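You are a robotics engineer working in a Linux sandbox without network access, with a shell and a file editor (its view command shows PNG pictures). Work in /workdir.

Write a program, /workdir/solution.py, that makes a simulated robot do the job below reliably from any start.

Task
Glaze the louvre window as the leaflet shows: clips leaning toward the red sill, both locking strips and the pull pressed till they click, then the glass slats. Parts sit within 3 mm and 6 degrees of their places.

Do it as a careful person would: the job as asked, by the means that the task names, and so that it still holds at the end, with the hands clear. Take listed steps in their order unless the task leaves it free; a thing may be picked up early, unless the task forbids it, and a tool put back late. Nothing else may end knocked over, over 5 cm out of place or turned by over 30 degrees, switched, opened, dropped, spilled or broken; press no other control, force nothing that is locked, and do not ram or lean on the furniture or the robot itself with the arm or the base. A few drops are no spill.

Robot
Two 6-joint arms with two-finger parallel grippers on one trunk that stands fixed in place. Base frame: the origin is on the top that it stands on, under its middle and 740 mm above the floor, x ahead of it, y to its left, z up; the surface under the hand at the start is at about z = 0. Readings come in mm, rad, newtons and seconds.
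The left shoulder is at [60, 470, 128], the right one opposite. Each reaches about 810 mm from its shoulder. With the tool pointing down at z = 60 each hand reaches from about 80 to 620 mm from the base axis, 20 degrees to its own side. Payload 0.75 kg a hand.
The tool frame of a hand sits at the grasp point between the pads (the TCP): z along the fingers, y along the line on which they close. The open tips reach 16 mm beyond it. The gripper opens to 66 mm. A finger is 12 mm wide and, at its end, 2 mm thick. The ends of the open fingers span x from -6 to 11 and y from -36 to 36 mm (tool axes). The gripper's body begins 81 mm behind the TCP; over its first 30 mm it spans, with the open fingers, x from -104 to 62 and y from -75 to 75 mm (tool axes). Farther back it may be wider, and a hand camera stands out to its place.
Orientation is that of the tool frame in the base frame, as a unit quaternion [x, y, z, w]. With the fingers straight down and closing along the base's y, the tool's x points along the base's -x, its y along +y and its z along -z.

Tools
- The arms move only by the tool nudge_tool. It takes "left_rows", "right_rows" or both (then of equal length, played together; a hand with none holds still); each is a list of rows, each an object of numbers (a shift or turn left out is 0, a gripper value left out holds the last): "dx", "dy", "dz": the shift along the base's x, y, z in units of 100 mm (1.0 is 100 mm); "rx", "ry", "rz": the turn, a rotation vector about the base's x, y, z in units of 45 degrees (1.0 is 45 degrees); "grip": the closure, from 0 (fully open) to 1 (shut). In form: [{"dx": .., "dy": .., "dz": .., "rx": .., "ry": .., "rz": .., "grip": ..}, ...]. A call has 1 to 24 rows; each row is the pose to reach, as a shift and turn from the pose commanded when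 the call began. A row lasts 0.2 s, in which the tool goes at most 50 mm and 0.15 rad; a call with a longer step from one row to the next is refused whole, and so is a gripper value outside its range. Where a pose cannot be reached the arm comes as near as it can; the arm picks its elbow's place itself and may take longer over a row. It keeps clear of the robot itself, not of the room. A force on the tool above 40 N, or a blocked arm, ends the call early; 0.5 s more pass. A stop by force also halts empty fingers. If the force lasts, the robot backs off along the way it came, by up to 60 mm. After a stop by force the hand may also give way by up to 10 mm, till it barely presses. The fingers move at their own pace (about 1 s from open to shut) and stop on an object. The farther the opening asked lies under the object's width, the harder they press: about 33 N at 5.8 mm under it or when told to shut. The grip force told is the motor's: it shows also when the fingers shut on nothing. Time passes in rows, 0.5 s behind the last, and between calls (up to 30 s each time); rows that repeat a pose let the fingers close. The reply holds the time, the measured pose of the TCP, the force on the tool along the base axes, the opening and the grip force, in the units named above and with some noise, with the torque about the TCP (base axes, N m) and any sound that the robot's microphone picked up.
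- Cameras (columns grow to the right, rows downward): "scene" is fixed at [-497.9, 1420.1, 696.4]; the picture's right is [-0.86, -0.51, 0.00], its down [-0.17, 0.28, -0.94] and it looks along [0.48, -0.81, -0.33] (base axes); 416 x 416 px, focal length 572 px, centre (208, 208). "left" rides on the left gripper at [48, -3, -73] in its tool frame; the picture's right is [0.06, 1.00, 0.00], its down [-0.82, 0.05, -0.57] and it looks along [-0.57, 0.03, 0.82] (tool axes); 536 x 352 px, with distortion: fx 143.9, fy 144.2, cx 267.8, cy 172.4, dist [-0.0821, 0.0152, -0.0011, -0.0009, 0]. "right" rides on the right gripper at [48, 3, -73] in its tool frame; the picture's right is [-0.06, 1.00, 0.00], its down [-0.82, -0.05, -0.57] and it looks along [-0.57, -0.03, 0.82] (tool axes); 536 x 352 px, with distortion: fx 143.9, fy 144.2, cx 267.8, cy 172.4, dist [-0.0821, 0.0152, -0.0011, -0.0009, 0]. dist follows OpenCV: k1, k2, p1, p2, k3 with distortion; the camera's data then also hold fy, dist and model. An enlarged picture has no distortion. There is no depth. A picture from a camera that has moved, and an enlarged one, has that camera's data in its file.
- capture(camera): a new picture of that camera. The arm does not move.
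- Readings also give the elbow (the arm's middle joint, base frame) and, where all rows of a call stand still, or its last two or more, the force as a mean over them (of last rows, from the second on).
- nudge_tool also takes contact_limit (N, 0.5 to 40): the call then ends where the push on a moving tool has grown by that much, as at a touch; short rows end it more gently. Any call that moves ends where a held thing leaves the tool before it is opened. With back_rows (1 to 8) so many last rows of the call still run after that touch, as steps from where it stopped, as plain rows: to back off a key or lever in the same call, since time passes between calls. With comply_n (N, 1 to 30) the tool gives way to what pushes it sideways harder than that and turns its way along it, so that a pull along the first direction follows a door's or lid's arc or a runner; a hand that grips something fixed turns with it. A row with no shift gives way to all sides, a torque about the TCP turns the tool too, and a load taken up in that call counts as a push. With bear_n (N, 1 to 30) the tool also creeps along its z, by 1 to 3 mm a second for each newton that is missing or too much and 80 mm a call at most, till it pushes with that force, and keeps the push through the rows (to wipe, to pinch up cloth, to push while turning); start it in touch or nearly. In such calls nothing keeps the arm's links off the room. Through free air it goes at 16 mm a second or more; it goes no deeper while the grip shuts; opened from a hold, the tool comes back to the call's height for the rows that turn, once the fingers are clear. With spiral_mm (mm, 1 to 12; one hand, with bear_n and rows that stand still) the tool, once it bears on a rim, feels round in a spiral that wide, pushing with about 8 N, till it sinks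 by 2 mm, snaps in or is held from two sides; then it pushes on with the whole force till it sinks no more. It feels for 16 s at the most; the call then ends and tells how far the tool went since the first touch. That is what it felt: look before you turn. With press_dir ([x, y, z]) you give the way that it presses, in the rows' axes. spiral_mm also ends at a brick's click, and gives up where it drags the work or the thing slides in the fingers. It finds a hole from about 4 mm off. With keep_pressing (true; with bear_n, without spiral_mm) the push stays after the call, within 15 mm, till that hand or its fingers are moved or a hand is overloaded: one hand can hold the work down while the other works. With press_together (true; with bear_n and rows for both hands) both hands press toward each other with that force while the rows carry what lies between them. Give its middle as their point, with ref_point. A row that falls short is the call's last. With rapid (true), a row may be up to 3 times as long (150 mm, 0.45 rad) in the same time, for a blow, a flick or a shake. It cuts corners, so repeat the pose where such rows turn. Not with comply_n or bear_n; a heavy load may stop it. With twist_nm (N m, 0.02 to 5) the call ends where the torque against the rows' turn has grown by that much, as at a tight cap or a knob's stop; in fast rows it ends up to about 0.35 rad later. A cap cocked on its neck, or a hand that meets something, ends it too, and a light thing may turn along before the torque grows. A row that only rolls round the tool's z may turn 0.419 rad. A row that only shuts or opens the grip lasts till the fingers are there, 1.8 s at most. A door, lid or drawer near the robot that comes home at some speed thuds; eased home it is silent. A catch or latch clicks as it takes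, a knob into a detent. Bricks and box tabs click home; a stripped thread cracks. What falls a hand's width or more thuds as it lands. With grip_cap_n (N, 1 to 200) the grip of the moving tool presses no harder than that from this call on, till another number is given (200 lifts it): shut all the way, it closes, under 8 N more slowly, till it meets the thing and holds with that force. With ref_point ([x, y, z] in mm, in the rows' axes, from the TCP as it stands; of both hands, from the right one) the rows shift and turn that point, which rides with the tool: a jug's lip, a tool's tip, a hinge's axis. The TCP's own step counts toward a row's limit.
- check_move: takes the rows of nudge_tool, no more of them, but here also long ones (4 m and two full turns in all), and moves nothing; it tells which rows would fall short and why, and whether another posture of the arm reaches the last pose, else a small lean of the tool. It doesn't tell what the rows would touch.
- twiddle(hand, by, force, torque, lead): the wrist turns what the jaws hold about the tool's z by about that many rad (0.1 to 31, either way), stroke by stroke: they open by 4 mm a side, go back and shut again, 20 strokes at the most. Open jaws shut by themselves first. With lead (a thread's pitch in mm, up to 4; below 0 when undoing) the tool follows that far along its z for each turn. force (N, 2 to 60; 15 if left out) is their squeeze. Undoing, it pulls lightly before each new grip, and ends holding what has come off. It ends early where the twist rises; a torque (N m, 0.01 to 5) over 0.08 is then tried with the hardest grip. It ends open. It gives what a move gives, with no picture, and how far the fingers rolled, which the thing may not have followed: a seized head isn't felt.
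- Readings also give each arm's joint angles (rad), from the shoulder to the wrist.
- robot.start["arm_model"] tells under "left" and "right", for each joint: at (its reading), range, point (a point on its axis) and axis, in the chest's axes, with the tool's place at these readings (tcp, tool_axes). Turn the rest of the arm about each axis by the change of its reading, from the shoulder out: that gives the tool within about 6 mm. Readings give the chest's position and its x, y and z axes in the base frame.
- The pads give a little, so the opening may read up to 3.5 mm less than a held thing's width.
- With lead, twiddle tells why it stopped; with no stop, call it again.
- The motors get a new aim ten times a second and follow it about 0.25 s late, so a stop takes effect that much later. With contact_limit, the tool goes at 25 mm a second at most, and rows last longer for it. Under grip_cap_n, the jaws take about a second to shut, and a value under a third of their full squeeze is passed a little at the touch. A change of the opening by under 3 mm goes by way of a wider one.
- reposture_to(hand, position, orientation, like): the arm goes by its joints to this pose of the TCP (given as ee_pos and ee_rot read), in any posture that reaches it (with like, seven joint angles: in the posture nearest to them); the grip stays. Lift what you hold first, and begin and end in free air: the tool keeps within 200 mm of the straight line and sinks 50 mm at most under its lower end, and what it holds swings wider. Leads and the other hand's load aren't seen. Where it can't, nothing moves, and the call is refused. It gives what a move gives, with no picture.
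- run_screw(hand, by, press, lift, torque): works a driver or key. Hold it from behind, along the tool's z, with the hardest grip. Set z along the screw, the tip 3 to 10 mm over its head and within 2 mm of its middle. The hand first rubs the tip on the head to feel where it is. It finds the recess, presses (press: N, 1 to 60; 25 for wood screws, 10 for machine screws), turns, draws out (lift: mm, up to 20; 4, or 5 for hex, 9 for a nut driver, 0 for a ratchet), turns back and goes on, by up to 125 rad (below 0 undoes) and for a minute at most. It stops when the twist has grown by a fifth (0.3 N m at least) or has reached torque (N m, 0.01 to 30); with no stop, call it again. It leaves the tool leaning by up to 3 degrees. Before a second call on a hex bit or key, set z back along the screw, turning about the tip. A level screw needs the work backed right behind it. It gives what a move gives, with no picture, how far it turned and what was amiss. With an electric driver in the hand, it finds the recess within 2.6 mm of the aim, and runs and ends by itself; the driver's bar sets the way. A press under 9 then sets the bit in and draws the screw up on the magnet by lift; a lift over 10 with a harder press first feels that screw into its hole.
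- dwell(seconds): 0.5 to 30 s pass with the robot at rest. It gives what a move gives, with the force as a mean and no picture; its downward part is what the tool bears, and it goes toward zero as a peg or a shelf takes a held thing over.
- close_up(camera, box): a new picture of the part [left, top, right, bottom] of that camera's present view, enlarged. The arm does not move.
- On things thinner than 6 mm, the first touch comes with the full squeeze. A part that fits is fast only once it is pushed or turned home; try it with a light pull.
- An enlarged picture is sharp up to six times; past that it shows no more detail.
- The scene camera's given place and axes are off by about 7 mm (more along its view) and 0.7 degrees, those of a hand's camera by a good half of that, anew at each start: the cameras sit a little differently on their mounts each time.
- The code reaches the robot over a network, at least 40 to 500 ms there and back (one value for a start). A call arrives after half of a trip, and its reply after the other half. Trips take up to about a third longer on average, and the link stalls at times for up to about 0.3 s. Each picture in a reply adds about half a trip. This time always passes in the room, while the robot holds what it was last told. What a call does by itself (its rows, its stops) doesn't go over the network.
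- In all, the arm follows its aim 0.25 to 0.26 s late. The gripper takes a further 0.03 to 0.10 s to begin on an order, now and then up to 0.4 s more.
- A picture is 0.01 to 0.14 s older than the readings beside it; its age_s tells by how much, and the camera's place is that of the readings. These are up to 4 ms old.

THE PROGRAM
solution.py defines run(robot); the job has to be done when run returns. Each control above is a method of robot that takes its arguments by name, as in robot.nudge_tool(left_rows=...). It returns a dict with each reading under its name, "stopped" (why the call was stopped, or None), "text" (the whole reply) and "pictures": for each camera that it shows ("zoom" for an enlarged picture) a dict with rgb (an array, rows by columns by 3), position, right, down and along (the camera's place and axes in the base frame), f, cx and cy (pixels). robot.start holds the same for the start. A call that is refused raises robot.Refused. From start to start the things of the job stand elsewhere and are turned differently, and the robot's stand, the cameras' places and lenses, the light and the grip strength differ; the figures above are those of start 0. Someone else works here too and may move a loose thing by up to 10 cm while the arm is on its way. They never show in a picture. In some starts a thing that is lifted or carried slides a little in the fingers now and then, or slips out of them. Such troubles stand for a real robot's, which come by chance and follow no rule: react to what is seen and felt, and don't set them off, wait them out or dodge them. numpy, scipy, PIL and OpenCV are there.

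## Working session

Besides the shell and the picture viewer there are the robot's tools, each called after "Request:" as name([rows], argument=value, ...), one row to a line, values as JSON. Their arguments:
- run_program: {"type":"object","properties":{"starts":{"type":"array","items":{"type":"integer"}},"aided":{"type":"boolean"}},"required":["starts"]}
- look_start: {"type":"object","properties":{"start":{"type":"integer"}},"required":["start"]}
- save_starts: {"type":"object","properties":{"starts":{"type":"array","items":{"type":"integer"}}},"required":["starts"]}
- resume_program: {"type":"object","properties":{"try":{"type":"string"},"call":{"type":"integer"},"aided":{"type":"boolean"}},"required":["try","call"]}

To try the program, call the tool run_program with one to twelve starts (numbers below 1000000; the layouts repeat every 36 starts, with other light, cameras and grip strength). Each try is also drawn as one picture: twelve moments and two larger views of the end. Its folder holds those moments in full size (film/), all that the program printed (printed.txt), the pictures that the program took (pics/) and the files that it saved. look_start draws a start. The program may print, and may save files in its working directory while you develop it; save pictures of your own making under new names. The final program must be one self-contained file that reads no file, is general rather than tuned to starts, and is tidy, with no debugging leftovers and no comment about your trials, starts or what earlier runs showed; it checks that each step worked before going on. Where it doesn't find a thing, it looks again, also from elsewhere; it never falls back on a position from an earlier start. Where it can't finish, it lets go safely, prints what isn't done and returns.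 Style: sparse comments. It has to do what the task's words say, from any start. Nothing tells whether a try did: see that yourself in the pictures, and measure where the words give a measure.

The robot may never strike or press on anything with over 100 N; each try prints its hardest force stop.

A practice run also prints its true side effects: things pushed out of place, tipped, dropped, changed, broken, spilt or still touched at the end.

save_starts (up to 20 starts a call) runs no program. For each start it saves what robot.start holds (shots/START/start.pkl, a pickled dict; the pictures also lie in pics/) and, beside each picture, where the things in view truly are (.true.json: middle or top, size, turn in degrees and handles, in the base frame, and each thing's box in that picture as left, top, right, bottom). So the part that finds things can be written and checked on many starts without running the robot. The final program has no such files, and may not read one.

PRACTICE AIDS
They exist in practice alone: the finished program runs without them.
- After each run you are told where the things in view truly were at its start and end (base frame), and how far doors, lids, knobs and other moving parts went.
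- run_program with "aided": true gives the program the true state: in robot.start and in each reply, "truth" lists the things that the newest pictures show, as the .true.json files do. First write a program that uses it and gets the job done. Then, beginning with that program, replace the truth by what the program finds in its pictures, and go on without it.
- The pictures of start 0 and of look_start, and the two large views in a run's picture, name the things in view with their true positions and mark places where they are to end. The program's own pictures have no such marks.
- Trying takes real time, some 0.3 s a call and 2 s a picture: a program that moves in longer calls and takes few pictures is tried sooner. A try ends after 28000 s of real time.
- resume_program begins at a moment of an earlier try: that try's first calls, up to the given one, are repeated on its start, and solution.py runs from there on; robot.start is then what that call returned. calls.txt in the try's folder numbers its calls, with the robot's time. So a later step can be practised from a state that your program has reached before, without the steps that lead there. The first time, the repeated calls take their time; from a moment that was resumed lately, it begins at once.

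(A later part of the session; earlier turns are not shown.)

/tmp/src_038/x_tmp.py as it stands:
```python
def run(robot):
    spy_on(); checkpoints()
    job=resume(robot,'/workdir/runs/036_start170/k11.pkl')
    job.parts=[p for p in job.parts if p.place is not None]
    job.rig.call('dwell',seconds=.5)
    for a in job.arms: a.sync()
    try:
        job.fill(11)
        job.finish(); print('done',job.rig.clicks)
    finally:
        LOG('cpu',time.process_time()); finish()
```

```bash
cd /workdir; cat src/h_job.py src/g_plan.py
```

```text
# ---------------------------------------------------------------- looking about

# Eye, target and roll of the left camera for a look round; the right one mirrors them.
SURVEY = (((320, 220, 410), (330, 50), 0), ((190, 70, 400), (360, 0), 60), ((330, 160, 370), (340, -10), -140),
          ((370, 320, 410), (540, 250), -30), ((200, 330, 400), (150, 200), -60), ((360, 500, 400), (380, 470), 0))
UNSEEN = [(Solid([box((100, 480), (-300, 650), (0, 110)), box((480, 850), (-250, 450), (0, 270))]), shift())]
LOOSE_FITS = (PULL.solid, SLAT.solid)


class Part:
    def __init__(self, kind, T):
        self.kind, self.T, self.home, self.place, self.tries = kind, T, T, None, 0

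    def corners(self, grow):
        return box(*zip(self.kind.solid.low - grow, self.kind.solid.high + grow), self.T)

    def points(self):
        return apply(self.T, self.kind.balls[:, :3])


class Scene:
    """What is known to be on the table, and the looks that tell it."""

    def __init__(self, robot):
        self.rig = Rig(robot)
        self.arms = self.rig.arms
        self.parts, self.furniture, self.spots, self.carried = [], [], [], None
        self.frame_lost = self.frame_fresh = False

    def fitted(self, *but):
        """The parts that are in, in the frame's axes."""
        return [(part.kind.solid, PLACES[part.place][1] @ part.kind.seat) for part in self.parts
                if part.place is not None and part not in but]

    def surroundings(self, *but):
        return self.furniture + [(part.kind.solid, part.T) for part in self.parts
                                 if part.place is None and part not in but and part is not self.carried]

    def bodies(self, *but):
        window = [(FRAME, np.eye(4))] + self.fitted(*but)
        return [(solid, self.rig.frame @ T) for solid, T in window] + self.surroundings(*but)

    def window(self, *but):
        """The frame as one solid with its clips and strips."""
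        return joined([(FRAME, np.eye(4))] + [body for body in self.fitted(*but) if body[0] not in LOOSE_FITS])

    def screens(self, frame, *but):
        """What may hide that solid, if the frame is here."""
        return [(solid, frame @ T) for solid, T in self.fitted(*but) if solid in LOOSE_FITS] + self.surroundings(*but)

    def park(self, arm, clear_of=None):
        """Move an arm aside, also from a posture that the other is to take."""
        for turn in (.1, .8, 1.5):
            q = arm.rest(turn)
            if clear_of is None or ball_gap(*arm.balls(q), *arm.other.balls(clear_of)) > 70:
                break
        if abs(arm.q - q).max() > .1:
            try:
                arm.go(q, self.bodies())
            except Trouble:
                arm.other.go(arm.other.rest(.8), self.bodies())
                arm.go(q, self.bodies())

    def look_round(self, bodies, jitter=0):
        left, right = self.arms
        shots = []
        for arm, stops in ((right, SURVEY[3:]), (left, SURVEY), (right, SURVEY[:3])):
            for eye, target, roll in stops:
                mirror = np.array([1, arm.side, 1])
                eye = (eye + RNG.uniform(-jitter, jitter, 3) * (1, 1, 0)) * mirror
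                try:
                    arm.go(arm.facing(eye, np.r_[target, 0] * mirror, roll * arm.side), bodies, OPEN)
                except Trouble:
                    continue
                shots.append(self.rig.snap(arm))
        return shots

    def take_stock(self):
        """Calibrate, and find the frame, the leaflet, the holders and the parts."""
        rig, shots = self.rig, []
        for arm in self.arms:
            arm.sync()
        for jitter in (0, 30, 50):
            shots = self.look_round(UNSEEN, jitter) + shots[:12]
            try:
                rig.calibrate(shots)
                break
            except SETBACKS:
                if jitter == 50:
                    raise
        for shot in shots:
            shot.place()
        score, T = spot_leaflet(shots, self.bodies())
        if score > 1:
            self.furniture.append((LEAFLET, T))
        score, T = spot_holder(TRAY, shots, self.bodies())
        if score > .3:
            rig.doubt(8, 3, T, 1)
            for shot in best_shots(shots, TRAY, T, self.bodies(), 7):
                rig.sight(shot, TRAY, self.bodies())
            for shot in shots:
                shot.place()
            self.furniture.append((TRAY, rig.marks[1]))
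        chart = Chart(shots, 6)
        self.spots = chart.xy[chart.table(130) > 0]
        self.list_parts(shots)
        for solid, least in ((SLAT_RACK, .15), (PULL_RACK, .25), (STRIP_RACK, .1)):
            score, T = spot_holder(solid, shots, self.bodies())
            LOG('   holder', nameof(solid), '%.2f' % score, T[:2, 3].round())
            if score > least:
                self.furniture.append((solid, T))

    def list_parts(self, shots, kinds=(SLAT, STRIP, PULL, WHITE, BLACK), near=None):
        """Add the parts that are still missing and show in these shots."""
        for kind in kinds:
            while sum(part.kind is kind for part in self.parts) < sum(wanted is kind for wanted, _ in PLACES):
                T = find_part(kind, shots, self.bodies(), near)
                if T is None:
                    break
                self.parts.append(Part(kind, T))

    def face(self, arm, points, distance, dislike, *but):
        """Bring a camera to where it sees these points, from a direction that is not disliked."""
        for last in (False, False, True):
            try:
                return arm.go(arm.viewpoint(points, distance, self.bodies(), dislike, self.bodies(*but)), self.bodies(), OPEN)
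            except Trouble:
                if last:
                    raise

    def view(self, arm, points, distance, dislike, part=None, window=None):
        self.face(arm, points, distance, dislike, part)
        return self.rig.snap(arm, points if window is None else window)

    def two_views(self, part, points, distance, window):
        arm = min(self.arms, key=lambda arm: abs(norm(shoulder(arm.side) - points.mean(0)) - 350)
                  + 300 * (arm.side * points[:, 1].mean() < -100))
        self.park(arm.other)
        length = part.T[:3, np.argmax(part.kind.solid.high - part.kind.solid.low)] * part.kind.long
        first = self.view(arm, points, distance, lambda toward: 3 * abs(toward[:, 2] - .9) + 2 * abs(toward @ length),
                          part, window)
        before = unit(first.camera[:3, 3] - points.mean(0))
        return [first, self.view(arm, points, distance, lambda toward: 2 * abs(toward[:, 2] - .85)
                                 + 4 * abs(toward @ before - .72) + 2 * abs(toward @ length), part, window)]

    def search(self, part):
        """Look for a part about where it was last."""
        near = apply(part.T, part.kind.centre) * (1, 1, 0)
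        self.parts.remove(part)
        points = near + lathe(((130, 10), (50, 10)), 8)
        self.list_parts(self.two_views(part, points, 320, near + lathe(((230, 0),), 8)), [part.kind], near)

    def locate(self, part):
        """Measure a loose part from close by, and let it rest on what is under it."""
        kind = part.kind
        for _ in range(2):
            shots = self.two_views(part, part.points(), 130 + kind.solid.radius, part.corners(22))
            T, quality = seek(kind, shots, part.T, self.bodies(part))
            LOG('   seek', kind.name, '%.2f' % quality, apply(T, kind.solid.middle).round(1), 'tilt %.0f' % np.degrees(np.arccos(T[2, 2])), 'low %.1f' % apply(T, kind.solid.corners)[:, 2].min(), 'pic', len(PICS)); [keep('seek %.2f' % quality, shot, [(kind.solid, T)]) for shot in shots]
            if quality > GOOD_FIT:
                drops = np.arange(-3 if kind.long else -9, 10.1, .5)
                points = apply(shift(z=drops) @ T, kind.solid.at[::3])
                free = (points[..., 2].min(1) > 0) & (clearance(points, 0, self.bodies(part)) > -1)
                part.T = shift(z=drops[free.argmax()] if free.any() and not free[0] else 0) @ T
                return
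            if quality < .45:
                break
        self.search(part)
        raise Trouble(f'the {kind.name} is not where it was')

    def sight(self, shots, part):
        """Match these pictures to the frame, the last one first; the part may be in the way."""
        rig, window, seen = self.rig, self.window(part), False
        for doubt in (.7, 3):
            rig.doubt(doubt, doubt / 3)
            for shot in shots[::-1]:
                screens = self.screens(rig.frame, part) + [(part.kind.solid, part.T)]
                seen = rig.sight(shot, window, screens, least=.45 if seen else SIGHTED)
            if seen:
                break
        for shot in shots:
            shot.place()
        self.frame_lost = not seen
        if not seen:
            raise Trouble('the frame is not where it was')
        return seen

    def regain_frame(self, shots):
        """Find the frame in these pictures after it has moved."""
        rig, window, best = self.rig, self.window(), (0, None)
        roughs = rig.frame, spot_frame(shots)[1]
        for (x, y), rough in product(((0, 0), (-13, 0), (13, 0), (0, -13), (0, 13), (-26, 0), (26, 0)), roughs):
            guess = rough @ shift(x, y)
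            T, quality, _ = fit(window, guess, shots, spread((4, 4, .1), (.02, .02, 1.5)), guess, spread(.8, .2),
                                bodies=self.screens(guess), starts=100)
            LOG('   regain %.2f' % quality, x, y, D6(rig.frame, T))
            best = max(best, (quality, T), key=lambda found: found[0])
            if quality > .68:
                break
        if best[0] < SIGHTED:
            raise Trouble('the frame was not made out')
        rig.doubt(2, .7, shift(*best[1][:2, 3]) @ spin(2, np.arctan2(best[1][1, 0], best[1][0, 0])))
        for shot in shots:
            rig.sight(shot, window, self.screens(rig.frame))
        self.frame_lost, self.frame_fresh = False, True


# ---------------------------------------------------------------- choosing how to hold a part

PICK_PLAY, PLACE_PLAY = 13, 7
HANDOVER_COST = 4.
DIP = 5


def rate(arm, tools, widths, bodies, least=2.5):
    """Cost of working through each row of tool poses; infinite where the arm cannot."""
    cost = np.full(len(tools), np.inf)
    k = np.flatnonzero(tools[:, 0, 2, 2] < -.35)
    q = arm.solve(tools[k])
    limits = slack(q).min(1)
    smooth = (limits > .03) & (abs(np.diff(q, axis=1)).max((1, 2), initial=0) < .9)
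    for width in np.unique(widths[k[smooth]]):
        use = smooth & (widths[k] == width)
        gap = arm.room(q[use], bodies, width, alone=True).min(1)
        strain = ramp(limits[use], .3, .03) ** 2 + 8 * ramp(q[use, :, 2].min(1), .9, LOWEST[2]) ** 2
        cost[k[use]] = np.where(gap > least, (np.maximum(9 - gap, 0) / 5.3) ** 2 + strain, np.inf)
    return cost


def picking(arm, tools, openings, bodies, least=2.5):
    """Cost of taking a part up with each of these poses of the tool."""
    rows = np.stack([tools, tools @ shift(z=-15), tools @ shift(z=-STANDOFF), shift(z=50) @ tools], 1)
    return rate(arm, rows, openings, bodies, least)


def repeats(kind, grips, tried):
    """Extra cost of grips that are like those already tried."""
    marks, cost = PAD - np.array([(0, 0, 0), (0, 0, 30)]), np.zeros(len(grips))
    for grip in tried:
        gaps = norm(apply(inv(grips), marks) - apply(inv(grip @ kind.turns), marks)[:, None], axis=-1)
        cost += 1.5 * np.exp(-(gaps.max(-1).min(0) / 12) ** 2)
    return cost


def snatching(arms, kind, T, bodies, tried):
    """Arm, grip, width and opening for getting a part out of a tight spot in any way."""
    grips = (kind.grips @ inv(kind.turns)[:, None]).reshape(-1, 4, 4)
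    widths, costs = np.tile(kind.widths, len(kind.turns)), np.tile(kind.costs, len(kind.turns))
    if kind.spine:
        grips, widths, costs = map(np.concatenate, zip((grips, widths, costs), kind.rough_grips(T)))
    costs, options = costs + repeats(kind, grips, tried), []
    for arm, play in product(arms, (12, 7)):
        total = picking(arm, T @ inv(grips), widths + play, bodies, -2) + costs - play / 5
        k = total.argmin()
        options.append((total[k], arm, grips[k], widths[k], widths[k] + play))
    cost, *choice = min(options, key=lambda option: option[0])
    LOG('   snatch %.1f' % cost, choice[0].name, apply(inv(choice[1]), PAD).round(), (T @ inv(choice[1]))[:3, 2], *choice[2:])
    if cost == np.inf:
        raise Trouble(f'no hand gets at the {kind.name}')
    return choice


def dipped(end, x, degrees, y=0, swing=0):
    """A slat's change of pose about the lower corner of one end, which is moved outward by x."""
    corner = np.array([116 * end, 0, -45])
    return shift(x * end, y) @ shift(*corner) @ rz(swing) @ ry(degrees * end) @ shift(*-corner)


def overreach(grips):
    """How far the fingertips stand out under a strip, where they would land on the jamb."""
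    return -apply(inv(grips), box((-1.5, 8.4), (-10.5, 10.5), (16,)))[..., 2].min(-1)


def placing(arm, kind, grips, widths, goal, bodies, least):
    """Cost [turn, grip] of setting the part into its place."""
    stages = [shift(z=up) for up in (1.5, kind.travel, kind.travel + 35, kind.aloft)]
    if kind is SLAT:
        stages[1:3] = [shift(z=kind.travel) @ dipped(end, -5, DIP) for end in (-1, 1)]
    tools, *above = [((goal @ stage @ kind.turns)[:, None] @ inv(grips)).reshape(-1, 4, 4) for stage in stages]
    rows = np.stack([tools, *above, tools @ shift(z=10 - kind.standoff)], 1)
    cost = rate(arm, rows, np.tile(widths + PLACE_PLAY, len(kind.turns)), bodies, least)
    lean = np.degrees(np.arccos(np.clip(-tools[:, :3, 2] @ goal[:3, 2], -1, 1)))
    tips = apply(inv(tools), apply(goal, kind.tips.mean(0)))
    cost += (lean / 40) ** 2 + (norm(tips[:, :2] - PAD[:2], axis=1) / 40) ** 2 + .4 * (tips[:, 0] < PAD[0] - 5)
    cost = cost.reshape(len(kind.turns), -1)
    if kind is SLAT:  # held far from its middle, it would swivel
        return cost + 6 * ramp(abs(apply(inv(grips), PAD)[:, 0]), 30, 50)
    return np.where((kind is STRIP) & (overreach(grips) > 2), np.inf, cost)


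def passing(kind, grips, widths, takers, leeway):
    """For each grip, the cost of going on with the best of the other hand's grips, and that grip."""
    costs, chosen = np.full(len(grips), np.inf), [None] * len(grips)
    hands = np.array([hand_balls(width + PLACE_PLAY) for width in widths])
    centres = apply(inv(grips), hands[..., :3])
    for cost, grip, width in takers:
        hand = np.r_[hand_balls(width + 4)[:24], hand_balls(width + PICK_PLAY + 4)]
        for turned in grip @ kind.turns[::1 + len(kind.turns) // 9]:
            apart = np.degrees(np.arccos(np.clip(grips[:, 2, :3] @ turned[2, :3], -1, 1)))
            total = cost + HANDOVER_COST + ((apart - 130) / 70) ** 2
            k = np.flatnonzero((apart > 68 - 3 * leeway) & (total < costs))
            gap = ball_gap(centres[k], hands[0, :, 3], apply(inv(turned), hand[:, :3]), hand[:, 3])
            total = total[k] + np.where(gap > 4 - leeway, 1.5 * ramp(gap, 10, 4), np.inf)
            for i, value in zip(k, total):
                if value < costs[i]:
                    costs[i], chosen[i] = value, (turned, width)
    return costs, chosen


class Plan:
    """What it costs each arm to bring a part to its place from a given grip, with up to two hand-overs."""

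    def __init__(self, arms, kind, goal, bodies, tried):
        self.arms, self.kind, self.goal, self.bodies, self.leeway = arms, kind, goal, bodies, 0
        self.costs = kind.costs + repeats(kind, kind.grips, tried)
        for self.least in (-2, -6, -12):
            self.known = {}
            if sum(len(self.takers(arm, 0)) for arm in arms) > 3:
                break

    def takers(self, arm, hops):
        kind = self.kind
        if (arm, hops) not in self.known:
            costs = self.onward(arm, kind.grips, kind.widths, hops)[0] + self.costs
            best = np.argsort(costs)[:40]
            self.known[arm, hops] = [(costs[k], kind.grips[k], kind.widths[k]) for k in best if costs[k] < np.inf]
        return self.known[arm, hops]

    def onward(self, arm, grips, widths, hops):
        if hops:
            return passing(self.kind, grips, widths, self.takers(arm.other, hops - 1), self.leeway)
        costs = placing(arm, self.kind, grips, widths, self.goal, self.bodies, self.least - self.leeway)
        return costs.min(0), self.kind.turns[costs.argmin(0)]

    def first(self, T, bodies):
        """Cost, arm, grip, width and opening for taking up a part that lies at T."""
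        kind, best = self.kind, (np.inf,)
        tools = ((T @ kind.turns)[:, None] @ inv(kind.grips)).reshape(-1, 4, 4)
        for play, extra in ((PICK_PLAY, 0), (8, 1.5)):
            for arm in self.arms:
                picks = picking(arm, tools, np.tile(kind.widths + play, len(kind.turns)), bodies)
                picks = picks.reshape(len(kind.turns), -1) + self.costs + extra
                k = np.flatnonzero(picks.min(0) < np.inf)
                for hops in range(3):
                    if len(k) and picks.min() + hops * HANDOVER_COST < best[0]:
                        costs = picks.min(0)[k] + self.onward(arm, kind.grips[k], kind.widths[k], hops)[0]
                        g = k[costs.argmin()]
                        if costs.min() < best[0]:
                            grip = kind.grips[g] @ inv(kind.turns[picks[:, g].argmin()])
                            best = costs.min(), arm, grip, kind.widths[g], kind.widths[g] + play
        return best


def meeting(giver, taker_grip, width, bodies):
    """A posture of the giver from which the other hand can take the part."""
    (kind, grip), taker, n = giver.held, giver.other, 4000
    R = Rotation.from_quat(RNG.normal(size=(n, 4))).as_matrix()
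    T = pose(R, RNG.uniform((200, -150, 130), (450, 150, 260), (n, 3))) @ shift(*-kind.centre)
    tools, taking = T @ inv(grip), T @ inv(taker_grip)
    give = giver.solve(np.stack([tools, tools @ shift(z=-kind.standoff)], 1))
    take = taker.solve(np.stack([taking, taking @ shift(z=-kind.standoff)], 1))
    limits = np.minimum(slack(give), slack(take)).min(1)
    jump = np.maximum(abs(np.diff(give, axis=1)), abs(np.diff(take, axis=1))).max((1, 2))
    cost = np.where(limits > .08, 3 * ramp(limits, .45, .08) + 2 * jump + T[:, 2, 3] / 150, np.inf)
    for hand in (tools, taking):
        lever = apply(T, kind.centre) - apply(hand, PAD)
        cost += .2 * kind.mass * norm(lever[:, :2], axis=1) + .7 * hand[:, 2, 2]
    for k in np.argsort(cost)[:60]:
        if cost[k] < np.inf and min(giver.room(give[k], bodies, held=giver.held, alone=True).min(),
                                    taker.room(take[k], bodies, width + PICK_PLAY, alone=True).min()) > 20:
            return give[k, 0]
    raise Trouble(f'the hands cannot meet to pass the {kind.name}')
```

```bash
cd /workdir; cat src/e_arm.py src/f_rig.py src/c_kinds.py
```

```text
# ---------------------------------------------------------------- the arms

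# How far a joint trails its command: fixed, by its load, by friction, and by friction under load.
LAG = np.array([(0, 0, -5.7, 0), (0, 2.8, -3, -1.2), (0, 2.9, -2, -1.3),
                (0, 11, -2.7, -2.5), (0, 4, -1.7, -2.5), (0, 0, -5.3, 0)]) * 1e-3
LAG_DOUBT = np.array([(1, 0, 1.5, 0), (1.5, .4, 1.5, .3), (2, .6, 2, .4),
                      (1, 2, 1, 1), (1, 1.5, 1, 1), (1, 0, 1.5, 0)])[..., None] ** 2 * np.eye(4) * 1e-6
LINK_BALLS = ((1, (0, 0, 0), 60), (1, (0, 0, 100), 35), (1, (0, 0, 160), 35), (1, (0, 0, 220), 40),
              (1, (20, 0, 285), 60), (2, (0, 0, 0), 55), (2, (0, 0, 60), 35), (2, (0, 0, 110), 30),
              (2, (0, 0, 160), 36), (2, (0, 0, 205), 38), (2, (0, 0, 255), 40), (2, (0, 0, 300), 42))
OPEN = 66.


class Arm:
    """One arm: its readings, its calibration and its motion."""

    def __init__(self, rig, name):
        self.rig, self.name, self.side = rig, name, 1 if name == 'left' else -1
        along = unit([-.5735, .034 * self.side, .8182])
        down = unit(np.cross(along, [.0595 * self.side, 1, 0]))
        self.given_mount = pose(np.c_[np.cross(down, along), down, along], [47.7, -2.8 * self.side, -73.1])
        self.mount = self.given_mount
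        self.errors = np.zeros(23)
        self.lag, self.lag_doubt = LAG, LAG_DOUBT
        self.camera_offsets = []
        self.aim = self.held = self.planned = self.table = self.way_out = None
        self.update()
        self.sighted = self.q

    @property
    def other(self):
        return self.rig.arms[self.side > 0]

    @property
    def width(self):
        return self.rig.reading[self.name + '_gripper_width']

    @property
    def push(self):
        return self.rig.reading[self.name + '_force'][2]

    def update(self):
        """Joint values, made finer by the reading of the tool's pose."""
        reading, s = self.rig.reading, self.side
        q = np.array(reading[self.name + '_joint angles'])[[0, 1, 3, 4, 5, 6]] * [-s, 1, 1, -s, 1, -s]
        T = pose(Rotation.from_quat(reading[self.name + '_ee_rot']).as_matrix(), reading[self.name + '_ee_pos'])
        F, J, weight = forward(s, q), jacobian(s, q), spread(.1, .06) ** -2
        miss = np.r_[T[:3, 3] - F[:3, 3], untwist(T @ inv(F))[3:]]
        self.q = q + np.linalg.solve(J.T * weight @ J + np.eye(6) * 4e6, J.T @ (weight * miss))

    def corrections(self, q, errors):
        """Joint offsets and flex, and the pose error of the arm's foot."""
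        flex = np.r_[0, errors[6:11]] if errors.ndim == 1 else np.c_[np.zeros(len(errors)), errors[:, 6:11]]
        foot = pose(p=shoulder(self.side))
        return errors[..., :6] + flex * gravity(self.side, q), foot @ twist(errors[..., 11:17]) @ inv(foot)

    def tool(self, q=None, errors=None):
        """True pose of the tool at these joint readings."""
        q = self.q if q is None else q
        errors = self.errors if errors is None else errors
        offsets, foot = self.corrections(q, errors)
        return foot @ forward(self.side, q + offsets) @ twist(errors[..., 17:])

    def eye(self):
        return (self.tool() @ self.mount)[:3, 3]

    def solve(self, T):
        """Joint readings at which the tool truly has this pose."""
        q = inverse(self.side, inv(self.corrections(self.q, self.errors)[1]) @ T @ inv(twist(self.errors[17:])))
        return q - self.corrections(q, self.errors)[0]

    def balls(self, q, width=None, held=None):
        hand = hand_balls(self.width if width is None else width)
        if held:
            part, grip = held
            hand = np.r_[hand, np.c_[apply(grip, part.balls[:, :3]), part.balls[:, 3]]]
        links = chain(self.side, q + self.errors[:6])
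        centres = [apply(links[..., k, :, :], [at]) for k, at, _ in LINK_BALLS]
        centres.append(apply(self.tool(q), hand[:, :3]))
        return np.concatenate(centres, -2), np.r_[[r for *_, r in LINK_BALLS], hand[:, 3]]

    def room(self, q, bodies, width=None, held=None, alone=False):
        """Gap (up to 30 mm) to the bodies and, counted short, to the other arm; negative out of reach."""
        centres, radii = self.balls(q, width, held)
        gap = clearance(centres[..., 4:, :], radii[4:], bodies + FIXTURES)
        first = len(LINK_BALLS)
        gap = np.minimum(gap, ball_gap(centres[..., :5, :], radii[:5], centres[..., first - 1:, :], radii[first - 1:]))
        if not alone:
            gap = np.minimum(gap, .6 * ball_gap(centres, radii, *self.other.balls(self.other.q, held=self.other.held)))
        return np.where(slack(q) > 0, gap, -99)

    def sync(self):
        """Make the commanded pose known again by naming it outright."""
        aim = self.aim_for(self.q, np.zeros(6))
        T = forward(self.side, aim)
        self.rig.call('reposture_to', hand=self.name, position=T[:3, 3].tolist(),
                      orientation=Rotation.from_matrix(T[:3, :3]).as_quat().tolist())
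        self.aim = aim

    def loads(self, q, way):
        torque = gravity(self.side, q, self.held[0].mass if self.held else 0)
        return np.stack(np.broadcast_arrays(1., torque, way, way * abs(torque)), -1)

    def aim_for(self, q, way):
        """Command that makes up for sag and for friction in joints that move this way."""
        return q - (self.loads(q, way) * self.lag).sum(-1)

    def play(self, aims, opening=None, **options):
        """Command these joint values, one to a row."""
        rows = [self.aim]
        for aim in aims:
            a, b = forward(self.side, np.array([rows[-1], aim]))
            n = int(max(norm(a[:3, 3] - b[:3, 3]) / 47, angle(a, b) / 8.2)) + 1
            rows += list(np.linspace(rows[-1], aim, n + 1)[1:])
        rows = np.array(rows[1:])
        grip = {} if opening is None else {'grip': float(np.clip(1 - opening / OPEN, 0, 1))}
        while len(rows):
            start, T = forward(self.side, self.aim), forward(self.side, rows[:24])
            T = T[:np.r_[angle(T, start) > 160, True].argmax()]
            steps = np.c_[(T[:, :3, 3] - start[:3, 3]) / 100, untwist(T @ inv(start))[:, 3:] / (np.pi / 4)]
            steps = [dict(zip(('dx', 'dy', 'dz', 'rx', 'ry', 'rz'), step), **grip) for step in steps.tolist()]
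            reply = self.rig.call('nudge_tool', **{self.name + '_rows': steps}, **options)
            self.aim, rows = rows[len(T) - 1], rows[len(T):]
            if reply['stopped'] or 'out of reach' in reply['text']:
                self.sync()
                self.other.sync()
                raise Trouble(f"the {self.name} arm stopped: {reply['stopped'] or 'out of reach'}")

    def follow(self, path, pace=1., opening=None):
        """Run along a joint path, easing in and out of each leg."""
        aims = []
        for a, b in zip(path, path[1:]):
            T = forward(self.side, np.linspace(a, b, 30))
            length = np.r_[0, np.maximum(norm(np.diff(T[:, :3, 3], axis=0), axis=1) / 45,
                                         angle(T[1:], T[:-1]) / 7.8).cumsum()] / pace + np.arange(30) * 1e-6
            ease = min(1., length[-1] / 2)
            marks = np.r_[ease * .5, np.linspace(ease, length[-1] - ease, int(length[-1] - 2 * ease) + 2)[1:],
                          length[-1] - ease * .3, length[-1]][-2 if length[-1] < .7 else 0:]
            share = np.interp(marks, length, np.linspace(0, 1, 30))
            aims += list(self.aim_for(a + share[:, None] * (b - a), np.clip((b - a) / .004, -1, 1)))
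        self.play(aims + aims[-1:], opening)
        self.learn(b, np.clip((b - a) / .004, -1, 1))

    def glide(self, *targets, step=4., opening=None, free=True):
        """Move in straight lines through these poses of the tool; in free air, learn from the miss."""
        q, here, aims = self.q, self.tool(), []
        for T in targets:
            change = untwist(inv(here) @ T)
            n = int(max(norm(change[:3]), 120 * norm(change[3:])) / step) + 1
            path = np.r_[[q], self.solve(here @ twist(np.linspace(0, 1, n + 1)[1:, None] * change))]
            if slack(path[1:]).min() < -.06 or abs(np.diff(path, axis=0)).max() > .4:
                raise Trouble(f'the {self.name} arm does not reach')
            ways = np.clip(np.diff(path, axis=0) * n / .0015, -1, 1)
            aims += list(self.aim_for(path[1:], ways))
            q, here = path[-1], T
        self.play(aims + aims[-1:], opening)
        if free:
            self.learn(q, ways[-1])

    def learn(self, q, way):
        miss, loads = self.q - q, self.loads(q, way)
        cross = (self.lag_doubt @ loads[..., None])[..., 0]
        gain = cross * ((abs(way) > .99) * (abs(miss) < .02) / ((cross * loads).sum(1) + 1e-5))[:, None]
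        self.lag = self.lag + gain * miss[:, None]
        self.lag_doubt = self.lag_doubt - gain[:, :, None] * cross[:, None] + .005 * LAG_DOUBT

    def settle(self, T, points, tolerance, tries=4):
        """Glide to a pose, and again until these points of the tool are near enough to their places."""
        for _ in range(tries):
            self.glide(T)
            if norm(apply(self.tool(), points) - apply(T, points), axis=-1).max() < tolerance:
                break

    def back_off(self):
        """Leave close quarters by the way that was noted for it."""
        T, self.way_out = self.way_out, None
        if T is not None:
            self.glide(T, step=7, free=False)

    def fingers(self, opening):
        self.play([self.aim] * 2, opening)

    def route(self, goal, bodies):
        """A collision-free joint path, by way of one or two other postures if need be."""
        def room(q):
            return self.room(np.clip(q, LOWEST + 1e-3, HIGHEST - 1e-3), bodies, held=self.held)

        if slack(goal) < -.06:
            raise Trouble(f'the {self.name} arm does not reach')
        ends = np.array([self.q, goal])
        allowed = np.minimum(room(ends) - 1.5, 18)

        def free(a, b):
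            n = int(abs(b - a) @ [40, 40, 35, 15, 20, 8]) + 3
            q = np.linspace(a, b, n)[1:-1]
            away = (abs(q[:, None] - ends) @ [400, 400, 350, 150, 200, 80])
            need = np.minimum((allowed + .08 * away).min(1), 18)
            return all((room(q[k::4]) > need[k::4]).all() for k in range(min(4, len(q))))

        if free(*ends):
            return list(ends)
        tools = self.tool(ends)
        near = [self.solve(shift(z=up) @ tools @ shift(z=-back))
                for up, back in ((40, 0), (0, 50), (90, 0), (50, 50), (160, 0), (110, 70), (240, 0))]
        vias = np.r_[np.concatenate(near), [self.rest(), (near[4][0] + near[4][1]) / 2]]
        for attempt in range(3):
            if attempt:
                extra = ends[0] + RNG.random((40, 1)) * (ends[1] - ends[0]) + RNG.normal(size=(40, 6)) * .3 * attempt
                vias = np.r_[vias, extra - [0, .25, .1, 0, 0, 0]]
            vias = vias[(room(vias) > 12) & (slack(vias) > 0)]
            checked = {}

            def leg(i, j):
                if (i, j) not in checked:
                    checked[i, j] = free(nodes[i], nodes[j])
                return checked[i, j]

            nodes = np.r_[ends, vias]
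            cost = (abs(nodes[:, None] - nodes) * [2, 2, 2, 1, 1, 1]).max(-1) + .3
            options = [(0, i, 1) for i in range(2, len(nodes))]
            options += [(0, i, j, 1) for i, j in product(range(2, len(nodes)), repeat=2) if i != j]
            for option in sorted(options, key=lambda o: cost[o[:-1], o[1:]].sum()):
                if len(checked) > 150:
                    break
                if leg(*option[:2]) and leg(*option[-2:]) and leg(*option[1:3]):
                    return list(nodes[list(option)])
        raise Trouble(f'no free path for the {self.name} arm')

    def go(self, q, bodies, opening=None):
        self.way_out = None
        self.follow(self.route(q, bodies), .6 if self.held and self.held[0].mass > .1 else 1, opening)

    def facing(self, eye, target, roll, slant=7):
        """Joint values that put the camera at eye and the target above the fingertips in its picture."""
        ahead = unit(np.subtract(target, eye))
        side = unit(np.cross(ahead, -rz(roll)[..., :3, 0]))
        T = pose(np.stack([np.cross(side, ahead), side, ahead], -1), eye) @ ry(slant)
        return self.solve(T @ shift(*-self.mount[:3, 3]))

    def viewpoint(self, points, distance, bodies, dislike, hiding):
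        """A free posture that shows the points from about this far; dislike rates directions to the eye."""
        target, n = points.mean(0), 4000
        toward = unit(RNG.normal(size=(n, 3)))
        toward[:, 2] = abs(toward[:, 2])
        far = np.exp(abs(RNG.normal(size=n)) * .5)
        eyes = target + toward * (distance * far)[:, None]
        q = self.facing(eyes, target, RNG.uniform(0, 360, n), RNG.uniform(0, 20, n))
        cost = dislike(toward) + 1.5 * np.log(far) + .25 * (abs(q - self.q) * [2, 2, 2, 1, 1, 1]).max(1)
        order, best = np.flatnonzero(slack(q) > .04), []
        order = order[np.argsort(cost[order])]
        for first in range(0, len(order), 60):
            if len(best) < 40:
                k = order[first:first + 60]
                best += list(k[self.room(q[k], bodies) > 20])
        if not best:
            raise Trouble(f'the {self.name} camera has no viewpoint')
        centres, radii = self.other.balls(self.other.q)
        for k in best:
            tool = self.tool(q[k])
            seen = apply(inv(tool @ self.mount), points)
            hidden = (abs(seen[:, :2]) > seen[:, 2:] * (1.4, 1.15)).any(1)
            for solid, T in hiding + [(hand_solid(round(OPEN)), tool)]:
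                hidden |= solid.hides(apply(inv(T), points), apply(inv(T), eyes[k]))
            ray, offset = unit(eyes[k] - points), centres[:, None] - points
            along = np.clip((offset * ray).sum(2), 0, norm(eyes[k] - target))
            hidden |= (norm(offset - along[..., None] * ray, axis=2) < radii[:, None]).any(0)
            cost[k] += 5 * hidden.mean()
        return q[min(best, key=lambda k: cost[k])]

    def rest(self, turn=.1):
        return np.array([turn * self.side, -.55, 1.75, 0, 1.6, 0])


# ---------------------------------------------------------------- the robot and its calibration

# Per arm: joint offsets, joint flex, pose of its foot, and a rest that changes with the posture.
ARM_ERRORS = np.r_[.03, .025, .025, .05, .05, .05, .0008, .001, .005, .005, 1e-5, spread(3, .5), spread(.7, .17)]
WIDE_BOX = (90, 0, 446, 234)
SIGHTED = .58


class Rig:
    """The robot, with a Kalman filter over the arms' errors and the places of the frame and the tray."""

    def __init__(self, robot):
        self.robot, self.reading = robot, robot.start
        self.arms = [Arm(self, 'left'), Arm(self, 'right')]
        self.cov, self.marks, self.clicks = None, [np.eye(4), np.eye(4)], 0
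        self.lens = {name: {k: v for k, v in picture.items() if k != 'rgb'}
                     for name, picture in robot.start['pictures'].items()}

    def ask(self, tool, **arguments):
        try:
            reply = getattr(self.robot, tool)(**arguments)
        except self.robot.Refused as refusal:
            raise Trouble(f'{tool} was refused: {refusal}') from None
        heard = ' '.join(re.findall('heard:.*', reply['text']))
        self.clicks += heard.count('snap') + heard.count('click') - heard.count('pop')
        return reply

    def call(self, tool, **arguments):
        self.reading = self.ask(tool, **arguments)
        for arm in self.arms:
            arm.update()
        return self.reading

    def snap(self, arm, points=None, margin=8):
        """A picture of the wide view, or enlarged to hold these points."""
        window = WIDE_BOX
        if points is not None:
            seen, lens = apply(inv(arm.tool() @ arm.mount), points), self.lens[arm.name]
            xy = np.clip(seen[:, :2] / np.maximum(seen[:, 2:], 1), -1.5, 1.5)
            r2 = (xy * xy).sum(1, keepdims=True)
            uv = xy * (1 + r2 * (lens['dist'][0] + r2 * lens['dist'][1])) * lens['f'] + (lens['cx'], lens['cy'])
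            half = np.clip(np.ptp(uv, axis=0) / 2 + margin, (40, 26), (200, 130))
            middle = np.clip((uv.min(0) + uv.max(0)) / 2, half, (536, 352) - half)
            window = np.r_[middle - half, middle + half].round(1)
        picture = self.ask('close_up', camera=arm.name, box=[float(v) for v in window])['pictures']['zoom']
        return self.shot(arm, picture)

    def shot(self, arm, picture):
        R = Rotation.from_matrix(np.c_[picture['right'], picture['down'], picture['along']]).as_matrix()
        T = pose(R, picture['position']) @ inv(arm.given_mount)
        arm.camera_offsets.append(T[:3, 3] - forward(arm.side, arm.q)[:3, 3])
        arm.q = inverse(arm.side, shift(*-np.median(arm.camera_offsets, 0)) @ T)
        return Shot(arm, picture, arm.q)

    @property
    def frame(self):
        return self.marks[0]

    def doubt(self, mm, degrees, anew=None, mark=0):
        k = slice(46 + 3 * mark, 49 + 3 * mark)
        if anew is not None:
            self.marks[mark] = anew
            self.cov[k], self.cov[:, k] = 0, 0
        self.cov[k, k] += np.diag([mm, mm, np.radians(degrees)]) ** 2

    def sight(self, shot, solid=FRAME, bodies=(), guess=None, least=SIGHTED):
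        """Fit the frame or the tray in a shot and learn from it; gives the quality, or 0 if it was not there."""
        arm, mark = shot.arm, int(solid is TRAY)
        first, place = 0 if arm.side > 0 else 23, self.marks[mark]
        own, rest = np.r_[first:first + 23, 46 + 3 * mark:49 + 3 * mark], slice(first + 17, first + 23)
        kept = np.exp(-abs(shot.q - arm.sighted) @ [3, 3, 3, 1.5, 1.5, 1])
        arm.sighted = shot.q
        arm.errors[17:] *= kept
        self.cov[rest] *= kept
        self.cov[:, rest] *= kept
        self.cov[rest, rest] += np.diag(ARM_ERRORS[17:] ** 2 * (1.02 - kept ** 2))
        shot.place()
        before = shot.camera

        def moved(T, change):
            return shift(change[..., 0], change[..., 1]) @ T @ spin(2, change[..., 2])

        def view(change):
            """How the thing would seem moved, about the camera, after this change of state."""
            camera = arm.tool(shot.q, arm.errors + change[..., :23]) @ arm.mount
            return untwist(inv(camera) @ moved(place, change[..., 23:]) @ inv(place) @ before)

        H = view(np.eye(26) * 1e-5).T / 1e-5
        cross = self.cov[:, own] @ H.T
        expected = H @ cross[own]
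        if guess is None:
            T, quality, left = fit(solid, place, [shot], expected, before, bodies=bodies)
        else:
            guess = fit(FRAME_FACE, guess, [shot], spread((8, 8, 12), 2.5), tint='top', bodies=bodies, starts=100)[0]
            T, quality, left = fit(solid, guess, [shot], spread(3, .6), bodies=bodies)
            left = adjoint(inv(before) @ guess @ shift(*solid.middle), left)
        measured, change = untwist(inv(before) @ T @ inv(place) @ before), np.zeros(len(self.cov))
        self.last = quality, measured, expected + left
        if quality < least or measured @ np.linalg.solve(expected + left, measured) > 45:
            return 0
        gain = cross @ np.linalg.inv(expected if guess is None else expected + left)
        for _ in range(4):
            change = gain @ (measured - view(change[own]) + H @ change[own])
        self.cov -= gain @ (expected - left if guess is None else expected + left) @ gain.T
        for k, each in enumerate(self.arms):
            each.errors = each.errors + change[23 * k:23 * k + 23]
        self.marks = [moved(T, step) for T, step in zip(self.marks, change[46:].reshape(2, 3))]
        shot.place()
        return quality

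    def calibrate(self, shots):
        """Camera mounts, the arms' errors and the frame's place from the first pictures."""
        self.cov = np.diag(np.r_[ARM_ERRORS, ARM_ERRORS, np.ones(6)] ** 2)
        for arm in self.arms:
            own = [shot for shot in shots if shot.arm is arm]
            if len(own) < 3:
                raise Trouble(f'the {arm.name} arm could not look round')
            arm.table, arm.errors = table_colour(own), np.zeros(23)
            arm.mount, quality = find_mount(arm, own)
            if quality < .5:
                arm.mount = arm.given_mount
                raise Trouble(f'the {arm.name} camera does not make out its fingers')
        for shot in shots:
            shot.place()
        score, frame = max((spot_frame([shot]) for shot in shots), key=lambda found: found[0])
        if score < .45:
            raise Trouble('the frame is not in sight')
        self.doubt(40, 8, frame)
        yaws = np.degrees(np.arctan2(frame[1, 0], frame[0, 0])) + np.arange(-12, 13, 4)
        spotted = sorted(((*spot_frame([shot], yaws), shot) for shot in shots), key=lambda found: -found[0])
        used = []
        for score, guess, shot in spotted:
            before = shot.camera
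            shot.place()
            guess = shot.camera @ inv(before) @ guess
            if score > .3 and norm(guess[:3, 3] - self.frame[:3, 3]) < 110 and self.sight(shot, guess=guess):
                used.append(shot)
        used += [shot for shot in shots if used and shot not in used and self.sight(shot)]
        if min(sum(shot.arm is arm for shot in used) for arm in self.arms) < 2:
            raise Trouble('the frame was not made out well enough')


# ---------------------------------------------------------------- the parts

PAD, FINGERTIP = np.array([3.45, 0, 11]), np.array([3.45, 0, 16])
STANDOFF = 45


def pinches(closing, centres, width, cost=0., angles=range(0, 360, 15), depth=0):
    """Rows (pose of the part in the tool's frame, width, cost) for pinches along one axis of closing."""
    return [(shift(*PAD) @ shift(z=-depth) @ rz(flip) @ ry(a) @ inv(closing) @ shift(*-np.array(centre, float)), width, cost)
            for centre in centres for a in angles for flip in (0, 180)]


class Kind:
    """A sort of part: its shape, its symmetries, the ways to hold it, and the tips that enter first.

    A bar-like part has a spine: its axes, its half length and its cross section. seat is how it
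    settles in its place. A part that clicks has buttons: the spots on which to press it.
    """

    def __init__(self, name, solid, mass, grips, turns, tips, travel, spine=None, seat=np.eye(4), buttons=(),
                 standoff=STANDOFF):
        self.name, self.solid, self.mass, self.turns = name, solid, mass, np.array(turns)
        self.tips, self.travel, self.long = np.array(tips, float), travel, len(tips) > 1
        self.spine, self.seat, self.buttons = spine, seat, buttons
        self.standoff, self.aloft = standoff, max(travel + 40, 80)
        cloud = RNG.uniform(solid.low, solid.high, (12000, 3))
        cloud = cloud[solid.distance(cloud) < 0]
        self.centre = cloud.mean(0)
        centres = [cloud[0]]
        gaps = norm(cloud - cloud[0], axis=1)
        while gaps.max() > 7 and len(centres) < 45:
            centres.append(cloud[gaps.argmax()])
            gaps = np.minimum(gaps, norm(cloud - centres[-1], axis=1))
        self.balls = np.c_[centres, np.full(len(centres), gaps.max() * .6)]
        self.grips, self.widths, self.costs = self.usable(*map(np.array, zip(*grips)))
        self.views = unit(RNG.normal(size=(300, 3)))
        self.patches, self.areas = [], []
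        for axes in axes_along(self.views):
            cells = np.round(cloud @ axes[:3, :2] / (solid.radius / 20)) @ [1, 1000]
            filled = np.sort(np.unique(cells, return_index=True)[1])
            self.patches.append(cloud[np.resize(RNG.permutation(filled), 130)])
            self.areas.append(len(filled))
        self.patches, self.areas = np.float32(self.patches), np.array(self.areas) / np.mean(self.areas)

    def usable(self, grips, widths, costs):
        """Those of the grips in which the open hand is clear of the part."""
        keep = np.zeros(len(grips), bool)
        for width in np.unique(widths):
            balls, k = hand_balls(width + 8), widths == width
            keep[k] = clearance(apply(inv(grips[k]), balls[:, :3]), balls[:, 3], [(self.solid, np.eye(4))], -999) > 1
        return grips[keep], widths[keep], costs[keep]

    def rough_grips(self, T, n=20000):
        """Random pinches from above across the spine of a part at T; it turns square as the fingers shut."""
        axes, half, section = self.spine
        roll, along, shallow, skew = RNG.uniform((0, -1, 0, -.8), (2 * np.pi, 1, 3, .8), (n, 4)).T
        grips = (shift(*PAD) @ shift(z=shallow) @ spin(2, skew) @ ry(RNG.uniform(0, 360, n)) @ spin(2, roll)
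                 @ shift(z=half * along) @ inv(axes))
        widths = abs(np.c_[np.sin(roll), np.cos(roll)]) @ section
        costs = (widths - min(section)) / 8 + shallow / 6 + along ** 2 / 2 + 2 * abs(grips[:, 2, :3] @ axes[:3, 2]) ** 4
        widths = np.round(widths / np.cos(skew) + 12 * abs(np.tan(skew)))
        k = (T @ inv(grips))[:, 2, 2] < -.5
        return self.usable(grips[k], widths[k], (costs + 4 * skew ** 2)[k])

    def apart(self, A, B):
        """How far (mm) the part's corners lie apart in two poses, symmetries aside."""
        corners = box(*zip(self.solid.low, self.solid.high))
        return norm(apply(A @ self.turns, corners) - apply(B, corners), axis=-1).max(-1).min()

    def nearest(self, A, B):
        """The one of a pose's symmetric twins that is turned least from another pose."""
        return A @ self.turns[angle(A @ self.turns, B).argmin()]

    def doubt(self, mm, degrees):
        return spread(mm, degrees) * (1, 1, 1, 1, 1, 1 if len(self.turns) < 9 else 1e-3)


def clip_kind(colour, s):
    along = [apply(rx(30), (7.5 * s, 0, height)) for height in (14, 26, 38, 48, 58)]
    grips = (pinches(rx(30) @ rz(90), along[2:4], 15, angles=range(0, 360, 10))
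             + pinches(rx(30) @ rz(90), along[2:4], 15, 1, depth=-3.5) + pinches(rx(30), along[2:4], 14, 1.5, depth=-3.5)
             + pinches(rx(30) @ rz(90), [along[1], along[4]], 15, .5) + pinches(rx(30), along, 14, .8))
    return Kind(colour + ' clip', make_clip(s), .01, grips, [np.eye(4)], [(-8 * s, -8, -4)], 22,
                (rx(30) @ shift(7.5 * s, 0, 36), 30, (15, 14)), shift(0, .5, .3) @ rx(2) @ ry(1.2 * s) @ rz(-.7 * s))


def strip_kind():
    pegs = [lathe(((2, -8), (3, -6), (3, 1)), 12) + (0, y, 0) for y in (-PEG_Y, PEG_Y)]
    grips = pinches(rx(90), [(0, y, 6) for y in (0, 24)], 12, .5, (75, 90, 105, 255, 270, 285), 3)
    for y in range(0, 57, 7):
        grips += pinches(rz(90), [(0, y, 6)], 21, (y / 50) ** 2, range(0, 360, 10 if y else 15), -2)
    return Kind('strip', Solid([box((-10.2, 10.2), (-137.7, 137.7), (.3, 11.7))] + pegs, 2.5), .1, grips,
                rz([0, 180]), [(0, y, -8) for y in (-PEG_Y, PEG_Y)], 8,
                (shift(z=6) @ rx(90), 45, (20.4, 11.4)), buttons=[(0, y, 12) for y in (0, -105, 105)])


def pull_kind():
    profile = (((2.4, -9), (3.9, -7), (3.9, 1)), ((9, 0), (9, 3), (6, 6)), ((6, 6), (13, 13), (13, 22), (9, 26)))
    grips = (pinches(np.eye(4), [(0, 0, 17.5)], 26, angles=range(0, 181, 15))
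             + pinches(np.eye(4), [(0, 0, -4)], 7.8, 1.5, range(0, 46, 15)))
    return Kind('pull', Solid([lathe(part, 32) for part in profile], 1.5), .06, grips,
                rz(np.arange(0, 360, 15)), [(0, 0, -9)], 9, buttons=[(0, 0, 26)])


def slat_kind():
    grips = [grip for x, z in product((0, 12, 24, 48), (3, 15, 27))
             for grip in pinches(np.eye(4), [(x, 0, z)], 5, x / 12 + z / 16, range(130, 231, 10))]
    return Kind('slat', Solid([box((-116, 116), (-2.5, 2.5), (-45, 45))], 3), .26, grips,
                [np.eye(4), rx(180), ry(180), rz(180)], [(x, 0, -45) for x in (-116, 116)], 68, standoff=65)


WHITE, BLACK = clip_kind('white', 1), clip_kind('black', -1)
STRIP, PULL, SLAT = strip_kind(), pull_kind(), slat_kind()

# Where each part ends, in the frame's axes, in the leaflet's order.
PLACES = ([(kind, shift(119.7 * s, y + 8, 22)) for kind, s in ((WHITE, -1), (BLACK, 1)) for y in SLOT_Y]
          + [(STRIP, shift(STRIP_X * s, STRIP_Y, FRAME_TOP)) for s in (-1, 1)]
          + [(PULL, shift(*PULL_HOLE, FRAME_TOP))]
          + [(SLAT, shift(0, y + 8.5, 22.3) @ rx(32.2) @ shift(z=49)) for y in SLOT_Y[::-1]])
```

```bash
cd /workdir; cat src/x_dev.py src/x_tmp.py src/x_full.py src/x_res.py mk.sh mkres.sh; ls runs/040_start185
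```

```text
import pickle, io, json, os, time
KINDS={k.name:k for k in (WHITE,BLACK,STRIP,PULL,SLAT)}
SOLIDS={n:v for n,v in list(globals().items()) if isinstance(v,Solid)}
SOLIDS.update({k.name:k.solid for k in KINDS.values()})
class Spy:
    def __init__(s,robot,n=0):
        s.robot,s.n,s.start,s.Refused,s.texts=robot,n,robot.start,robot.Refused,[]
    def __getattr__(s,tool):
        def f(**k):
            r=getattr(s.robot,tool)(**k); s.n+=1; s.last=r
            t=r.get('text','')
            extra=[l for l in t.split('\n') if l.strip() and not l.startswith(('left_','right_','time_s','chest','left joints allow','right joints allow','stops so far'))]
            if tool!='close_up' and (r.get('stopped') or extra): LOG('   #%d %s | %s | %s'%(s.n,tool,r.get('stopped'),' '.join(extra)[:300]))
            return r
        return f
LOGF=[None]
def LOG(*a):
    if LOGF[0] is None: LOGF[0]=open('log.txt','a')
    print(*a,file=LOGF[0],flush=True)
Shot.__getstate__=lambda s: dict(s.__dict__,cache={})
class _P(pickle.Pickler):
    def persistent_id(s,o):
        if isinstance(o,Kind): return ('k',o.name)
        if isinstance(o,Spy): return ('r',0)
        if isinstance(o,type) and o.__name__ in ('Job','Scene','Rig','Arm','Shot','Part','Solid','Plan'): return ('c',o.__name__)
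        if isinstance(o,Solid):
            for n,v in SOLIDS.items():
                if v is o: return ('s',n)
class _U(pickle.Unpickler):
    robot=None
    def persistent_load(s,p): return KINDS[p[1]] if p[0]=='k' else SOLIDS[p[1]] if p[0]=='s' else globals()[p[1]] if p[0]=='c' else s.robot
    def find_class(s,m,n): return globals()[n] if n in ('Job','Scene','Rig','Arm','Shot','Part','Solid','Plan') else super().find_class(m,n)
def dump(o,f):
    with open(f,'wb') as h: _P(h,4).dump(o)
def undump(f,robot=None):
    u=_U(open(f,'rb')); u.robot=robot; return u.load()
np.set_printoptions(precision=2,suppress=True,linewidth=190)
def D6(A,B):
    d=untwist(inv(A)@B); return np.r_[d[:3],np.degrees(d[3:])]
def guesses(kind,c): return shift(*c)@pose(Rotation.random(2500,1).as_matrix())@shift(*-kind.centre)
MOVES=[]; PICS=[]
_learn=Arm.learn
def learn(s,q,way):
    MOVES.append((s.name,q,way,s.q,s.aim,s.held and s.held[0].mass)); _learn(s,q,way)
Arm.learn=learn
def mark(job,name):
    dump((job,job.rig.robot.n),name+'.pkl'); LOG('== mark',name,'call',job.rig.robot.n)
def resume(robot,f):
    spy=Spy(robot); job,spy.n=undump(f,spy); return job
def keep(tag,shot,bodies):
    s=copy(shot); s.rgb=cv2.imencode('.jpg',np.uint8(s.rgb),[1,95])[1]; s.cache={}
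    PICS.append((tag,s,[(FRAME if nameof(b)=='?' else b,T.copy()) for b,T in bodies]))
def finish():
    dump(PICS,'pics.pkl'); dump(MOVES,'moves.pkl')
def pics(run):
    P=undump(f'/workdir/runs/{run}/pics.pkl')
    for _,s,_ in P:
        if s.rgb.ndim<3: s.rgb=cv2.imdecode(s.rgb,1)
    return P
def nameof(solid): return next((n for n,v in SOLIDS.items() if v is solid),'?')
import sys as _sys
def spy_on():
    global fit
    _fit=fit
    def fit(solid,T,shots,prior,*a,**k):
        r=_fit(solid,T,shots,prior,*a,**k); who=_sys._getframe(1).f_code.co_name
        if who in ('approach','check_grip','sight'):
            if who!='sight' or len(PICS): 
                if who!='sight': LOG('   fit',who,nameof(solid),'q %.2f'%r[1],'d',apply(r[0],solid.middle)-apply(T,solid.middle),D6(T,r[0])[3:],'pic',len(PICS))
                if who!='sight' or r[1]<.62:
                    for s in shots: keep('%s %.2f'%(who,r[1]),s,[(solid,r[0])])
        return r
    _sight=Rig.sight
    def sight(s,shot,*a,**k):
        ok=_sight(s,shot,*a,**k)
        if len(PICS): LOG('   sight',shot.arm.name,bool(ok),'%.2f'%s.last[0],s.last[1]*[1,1,1,57,57,57])
        return ok
    Rig.sight=sight
    _glide=Arm.glide
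    def glide(s,*T,**k):
        _glide(s,*T,**k); r=s.rig.reading
        LOG('   #%d'%s.rig.robot.n,s.name[0],_sys._getframe(1).f_code.co_name,'w%.1f'%s.width,'z%.1f'%apply(s.tool(),PAD)[2],'miss',(apply(s.tool(),PAD)-apply(T[-1],PAD)).round(1),D6(T[-1],s.tool())[3:].round(1),'F',np.array(r[s.name+'_force']).round())
    Arm.glide=glide
    def init(s,*a): Exception.__init__(s,*a); LOG('!! ',*a)
    Trouble.__init__=init
    def wrap(name):
        f=getattr(Job,name)
        def g(s,*a,**k):
            LOG('>',name,'#%d t%.0f cpu%.0f'%(s.rig.robot.n,s.rig.reading['time_s'],time.process_time()),*[x.name if isinstance(x,(Arm,Kind)) else (x.kind.name,x.T[:3,3].round().tolist()) if isinstance(x,Part) else x for x in a if isinstance(x,(Arm,Part,Kind,int))])
            try: return f(s,*a,**k)
            except Trouble: raise
            except Exception:
                import traceback; LOG('!! EXC',traceback.format_exc()); raise
        setattr(Job,name,g)
    for name in ('pick','hand_over','insert','fill','recover','search','locate','lay_down','finish','press','watch','inspect','take_stock','bring','lock'):
        if hasattr(Job,name): wrap(name)
def checkpoints():
    _fill=Job.fill
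    def fill(s,k):
        mark(s,'k%d'%k); return _fill(s,k)
    Job.fill=fill
def run(robot):
    spy_on(); checkpoints()
    job=resume(robot,'/workdir/runs/038_start185/k11.pkl')
    job.rig.call('dwell',seconds=.5)
    left=job.arms[0]; part=[p for p in job.parts if p.place is None][0]
    g=min((SLAT.grips[:,None]@inv(SLAT.turns)).reshape(-1,4,4),key=lambda g:norm(apply(inv(g),PAD)-(24,0,-15))+30*norm(inv(g)[:3,2]-(-.77,0,.64))+99*abs(((left.tool()@g)[:3,2]@(job.rig.frame@PLACES[11][1])[:3,2])**2-1))
    left.held,left.planned,job.carried=(SLAT,g),g,part
    part.home=pics('038_start185')[119][2][0][1]
    for a in job.arms: a.sync()
    try:
        job.recover()
        job.lay_down(left)
        plan=Plan(job.arms,SLAT,job.rig.frame@PLACES[11][1],job.bodies(),[])
        job.pick(plan)
        arm=job.holder
        (cost,),(choice,)=passing(SLAT,arm.held[1][None],np.array([5.]),[(c,g,5.) for c,g in zip(SLAT.costs,SLAT.grips)],3)
        LOG('pass',cost,apply(inv(choice[0]),PAD),inv(choice[0])[:3,2])
        try: job.hand_over(arm,*choice)
        except Trouble: job.recover()
        job.fill(11)
        job.finish(); print('done',job.rig.clicks)
    finally:
        LOG('cpu',time.process_time()); finish()
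_run=run
def run(robot):
    spy_on(); checkpoints()
    try: _run(Spy(robot))
    finally:
        import resource
        LOG('cpu',time.process_time(),'mem',resource.getrusage(0).ru_maxrss//1000); finish()
def run(robot):
    spy_on(); checkpoints()
    job=resume(robot,'/workdir/runs/RUN/kFROM.pkl')
    try:
        for k in range(FROM,TO): job.fill(k)
        job.finish(); print('done',job.rig.clicks)
    finally:
        LOG('cpu',time.process_time()); finish()
#!/bin/bash
cd /workdir
export LC_ALL=C
if [ -z "$1" ]; then cat src/[a-w]*_*.py > solution.py; else cat src/[a-w]*_*.py src/x_dev.py src/$1 > solution.py; fi
python3 -m py_compile solution.py && wc -l solution.py
#!/bin/bash
cd /workdir; sed "s/RUN/$1/; s/FROM/$2/g; s/TO)/$3)/" src/x_res.py > src/x_tmp.py; ./mk.sh x_tmp.py; grep "== mark k$2 " runs/$1/log.txt
calls.txt
film
film.png
log.txt
moves.pkl
pics
pics.pkl
printed.txt
solution.py
```

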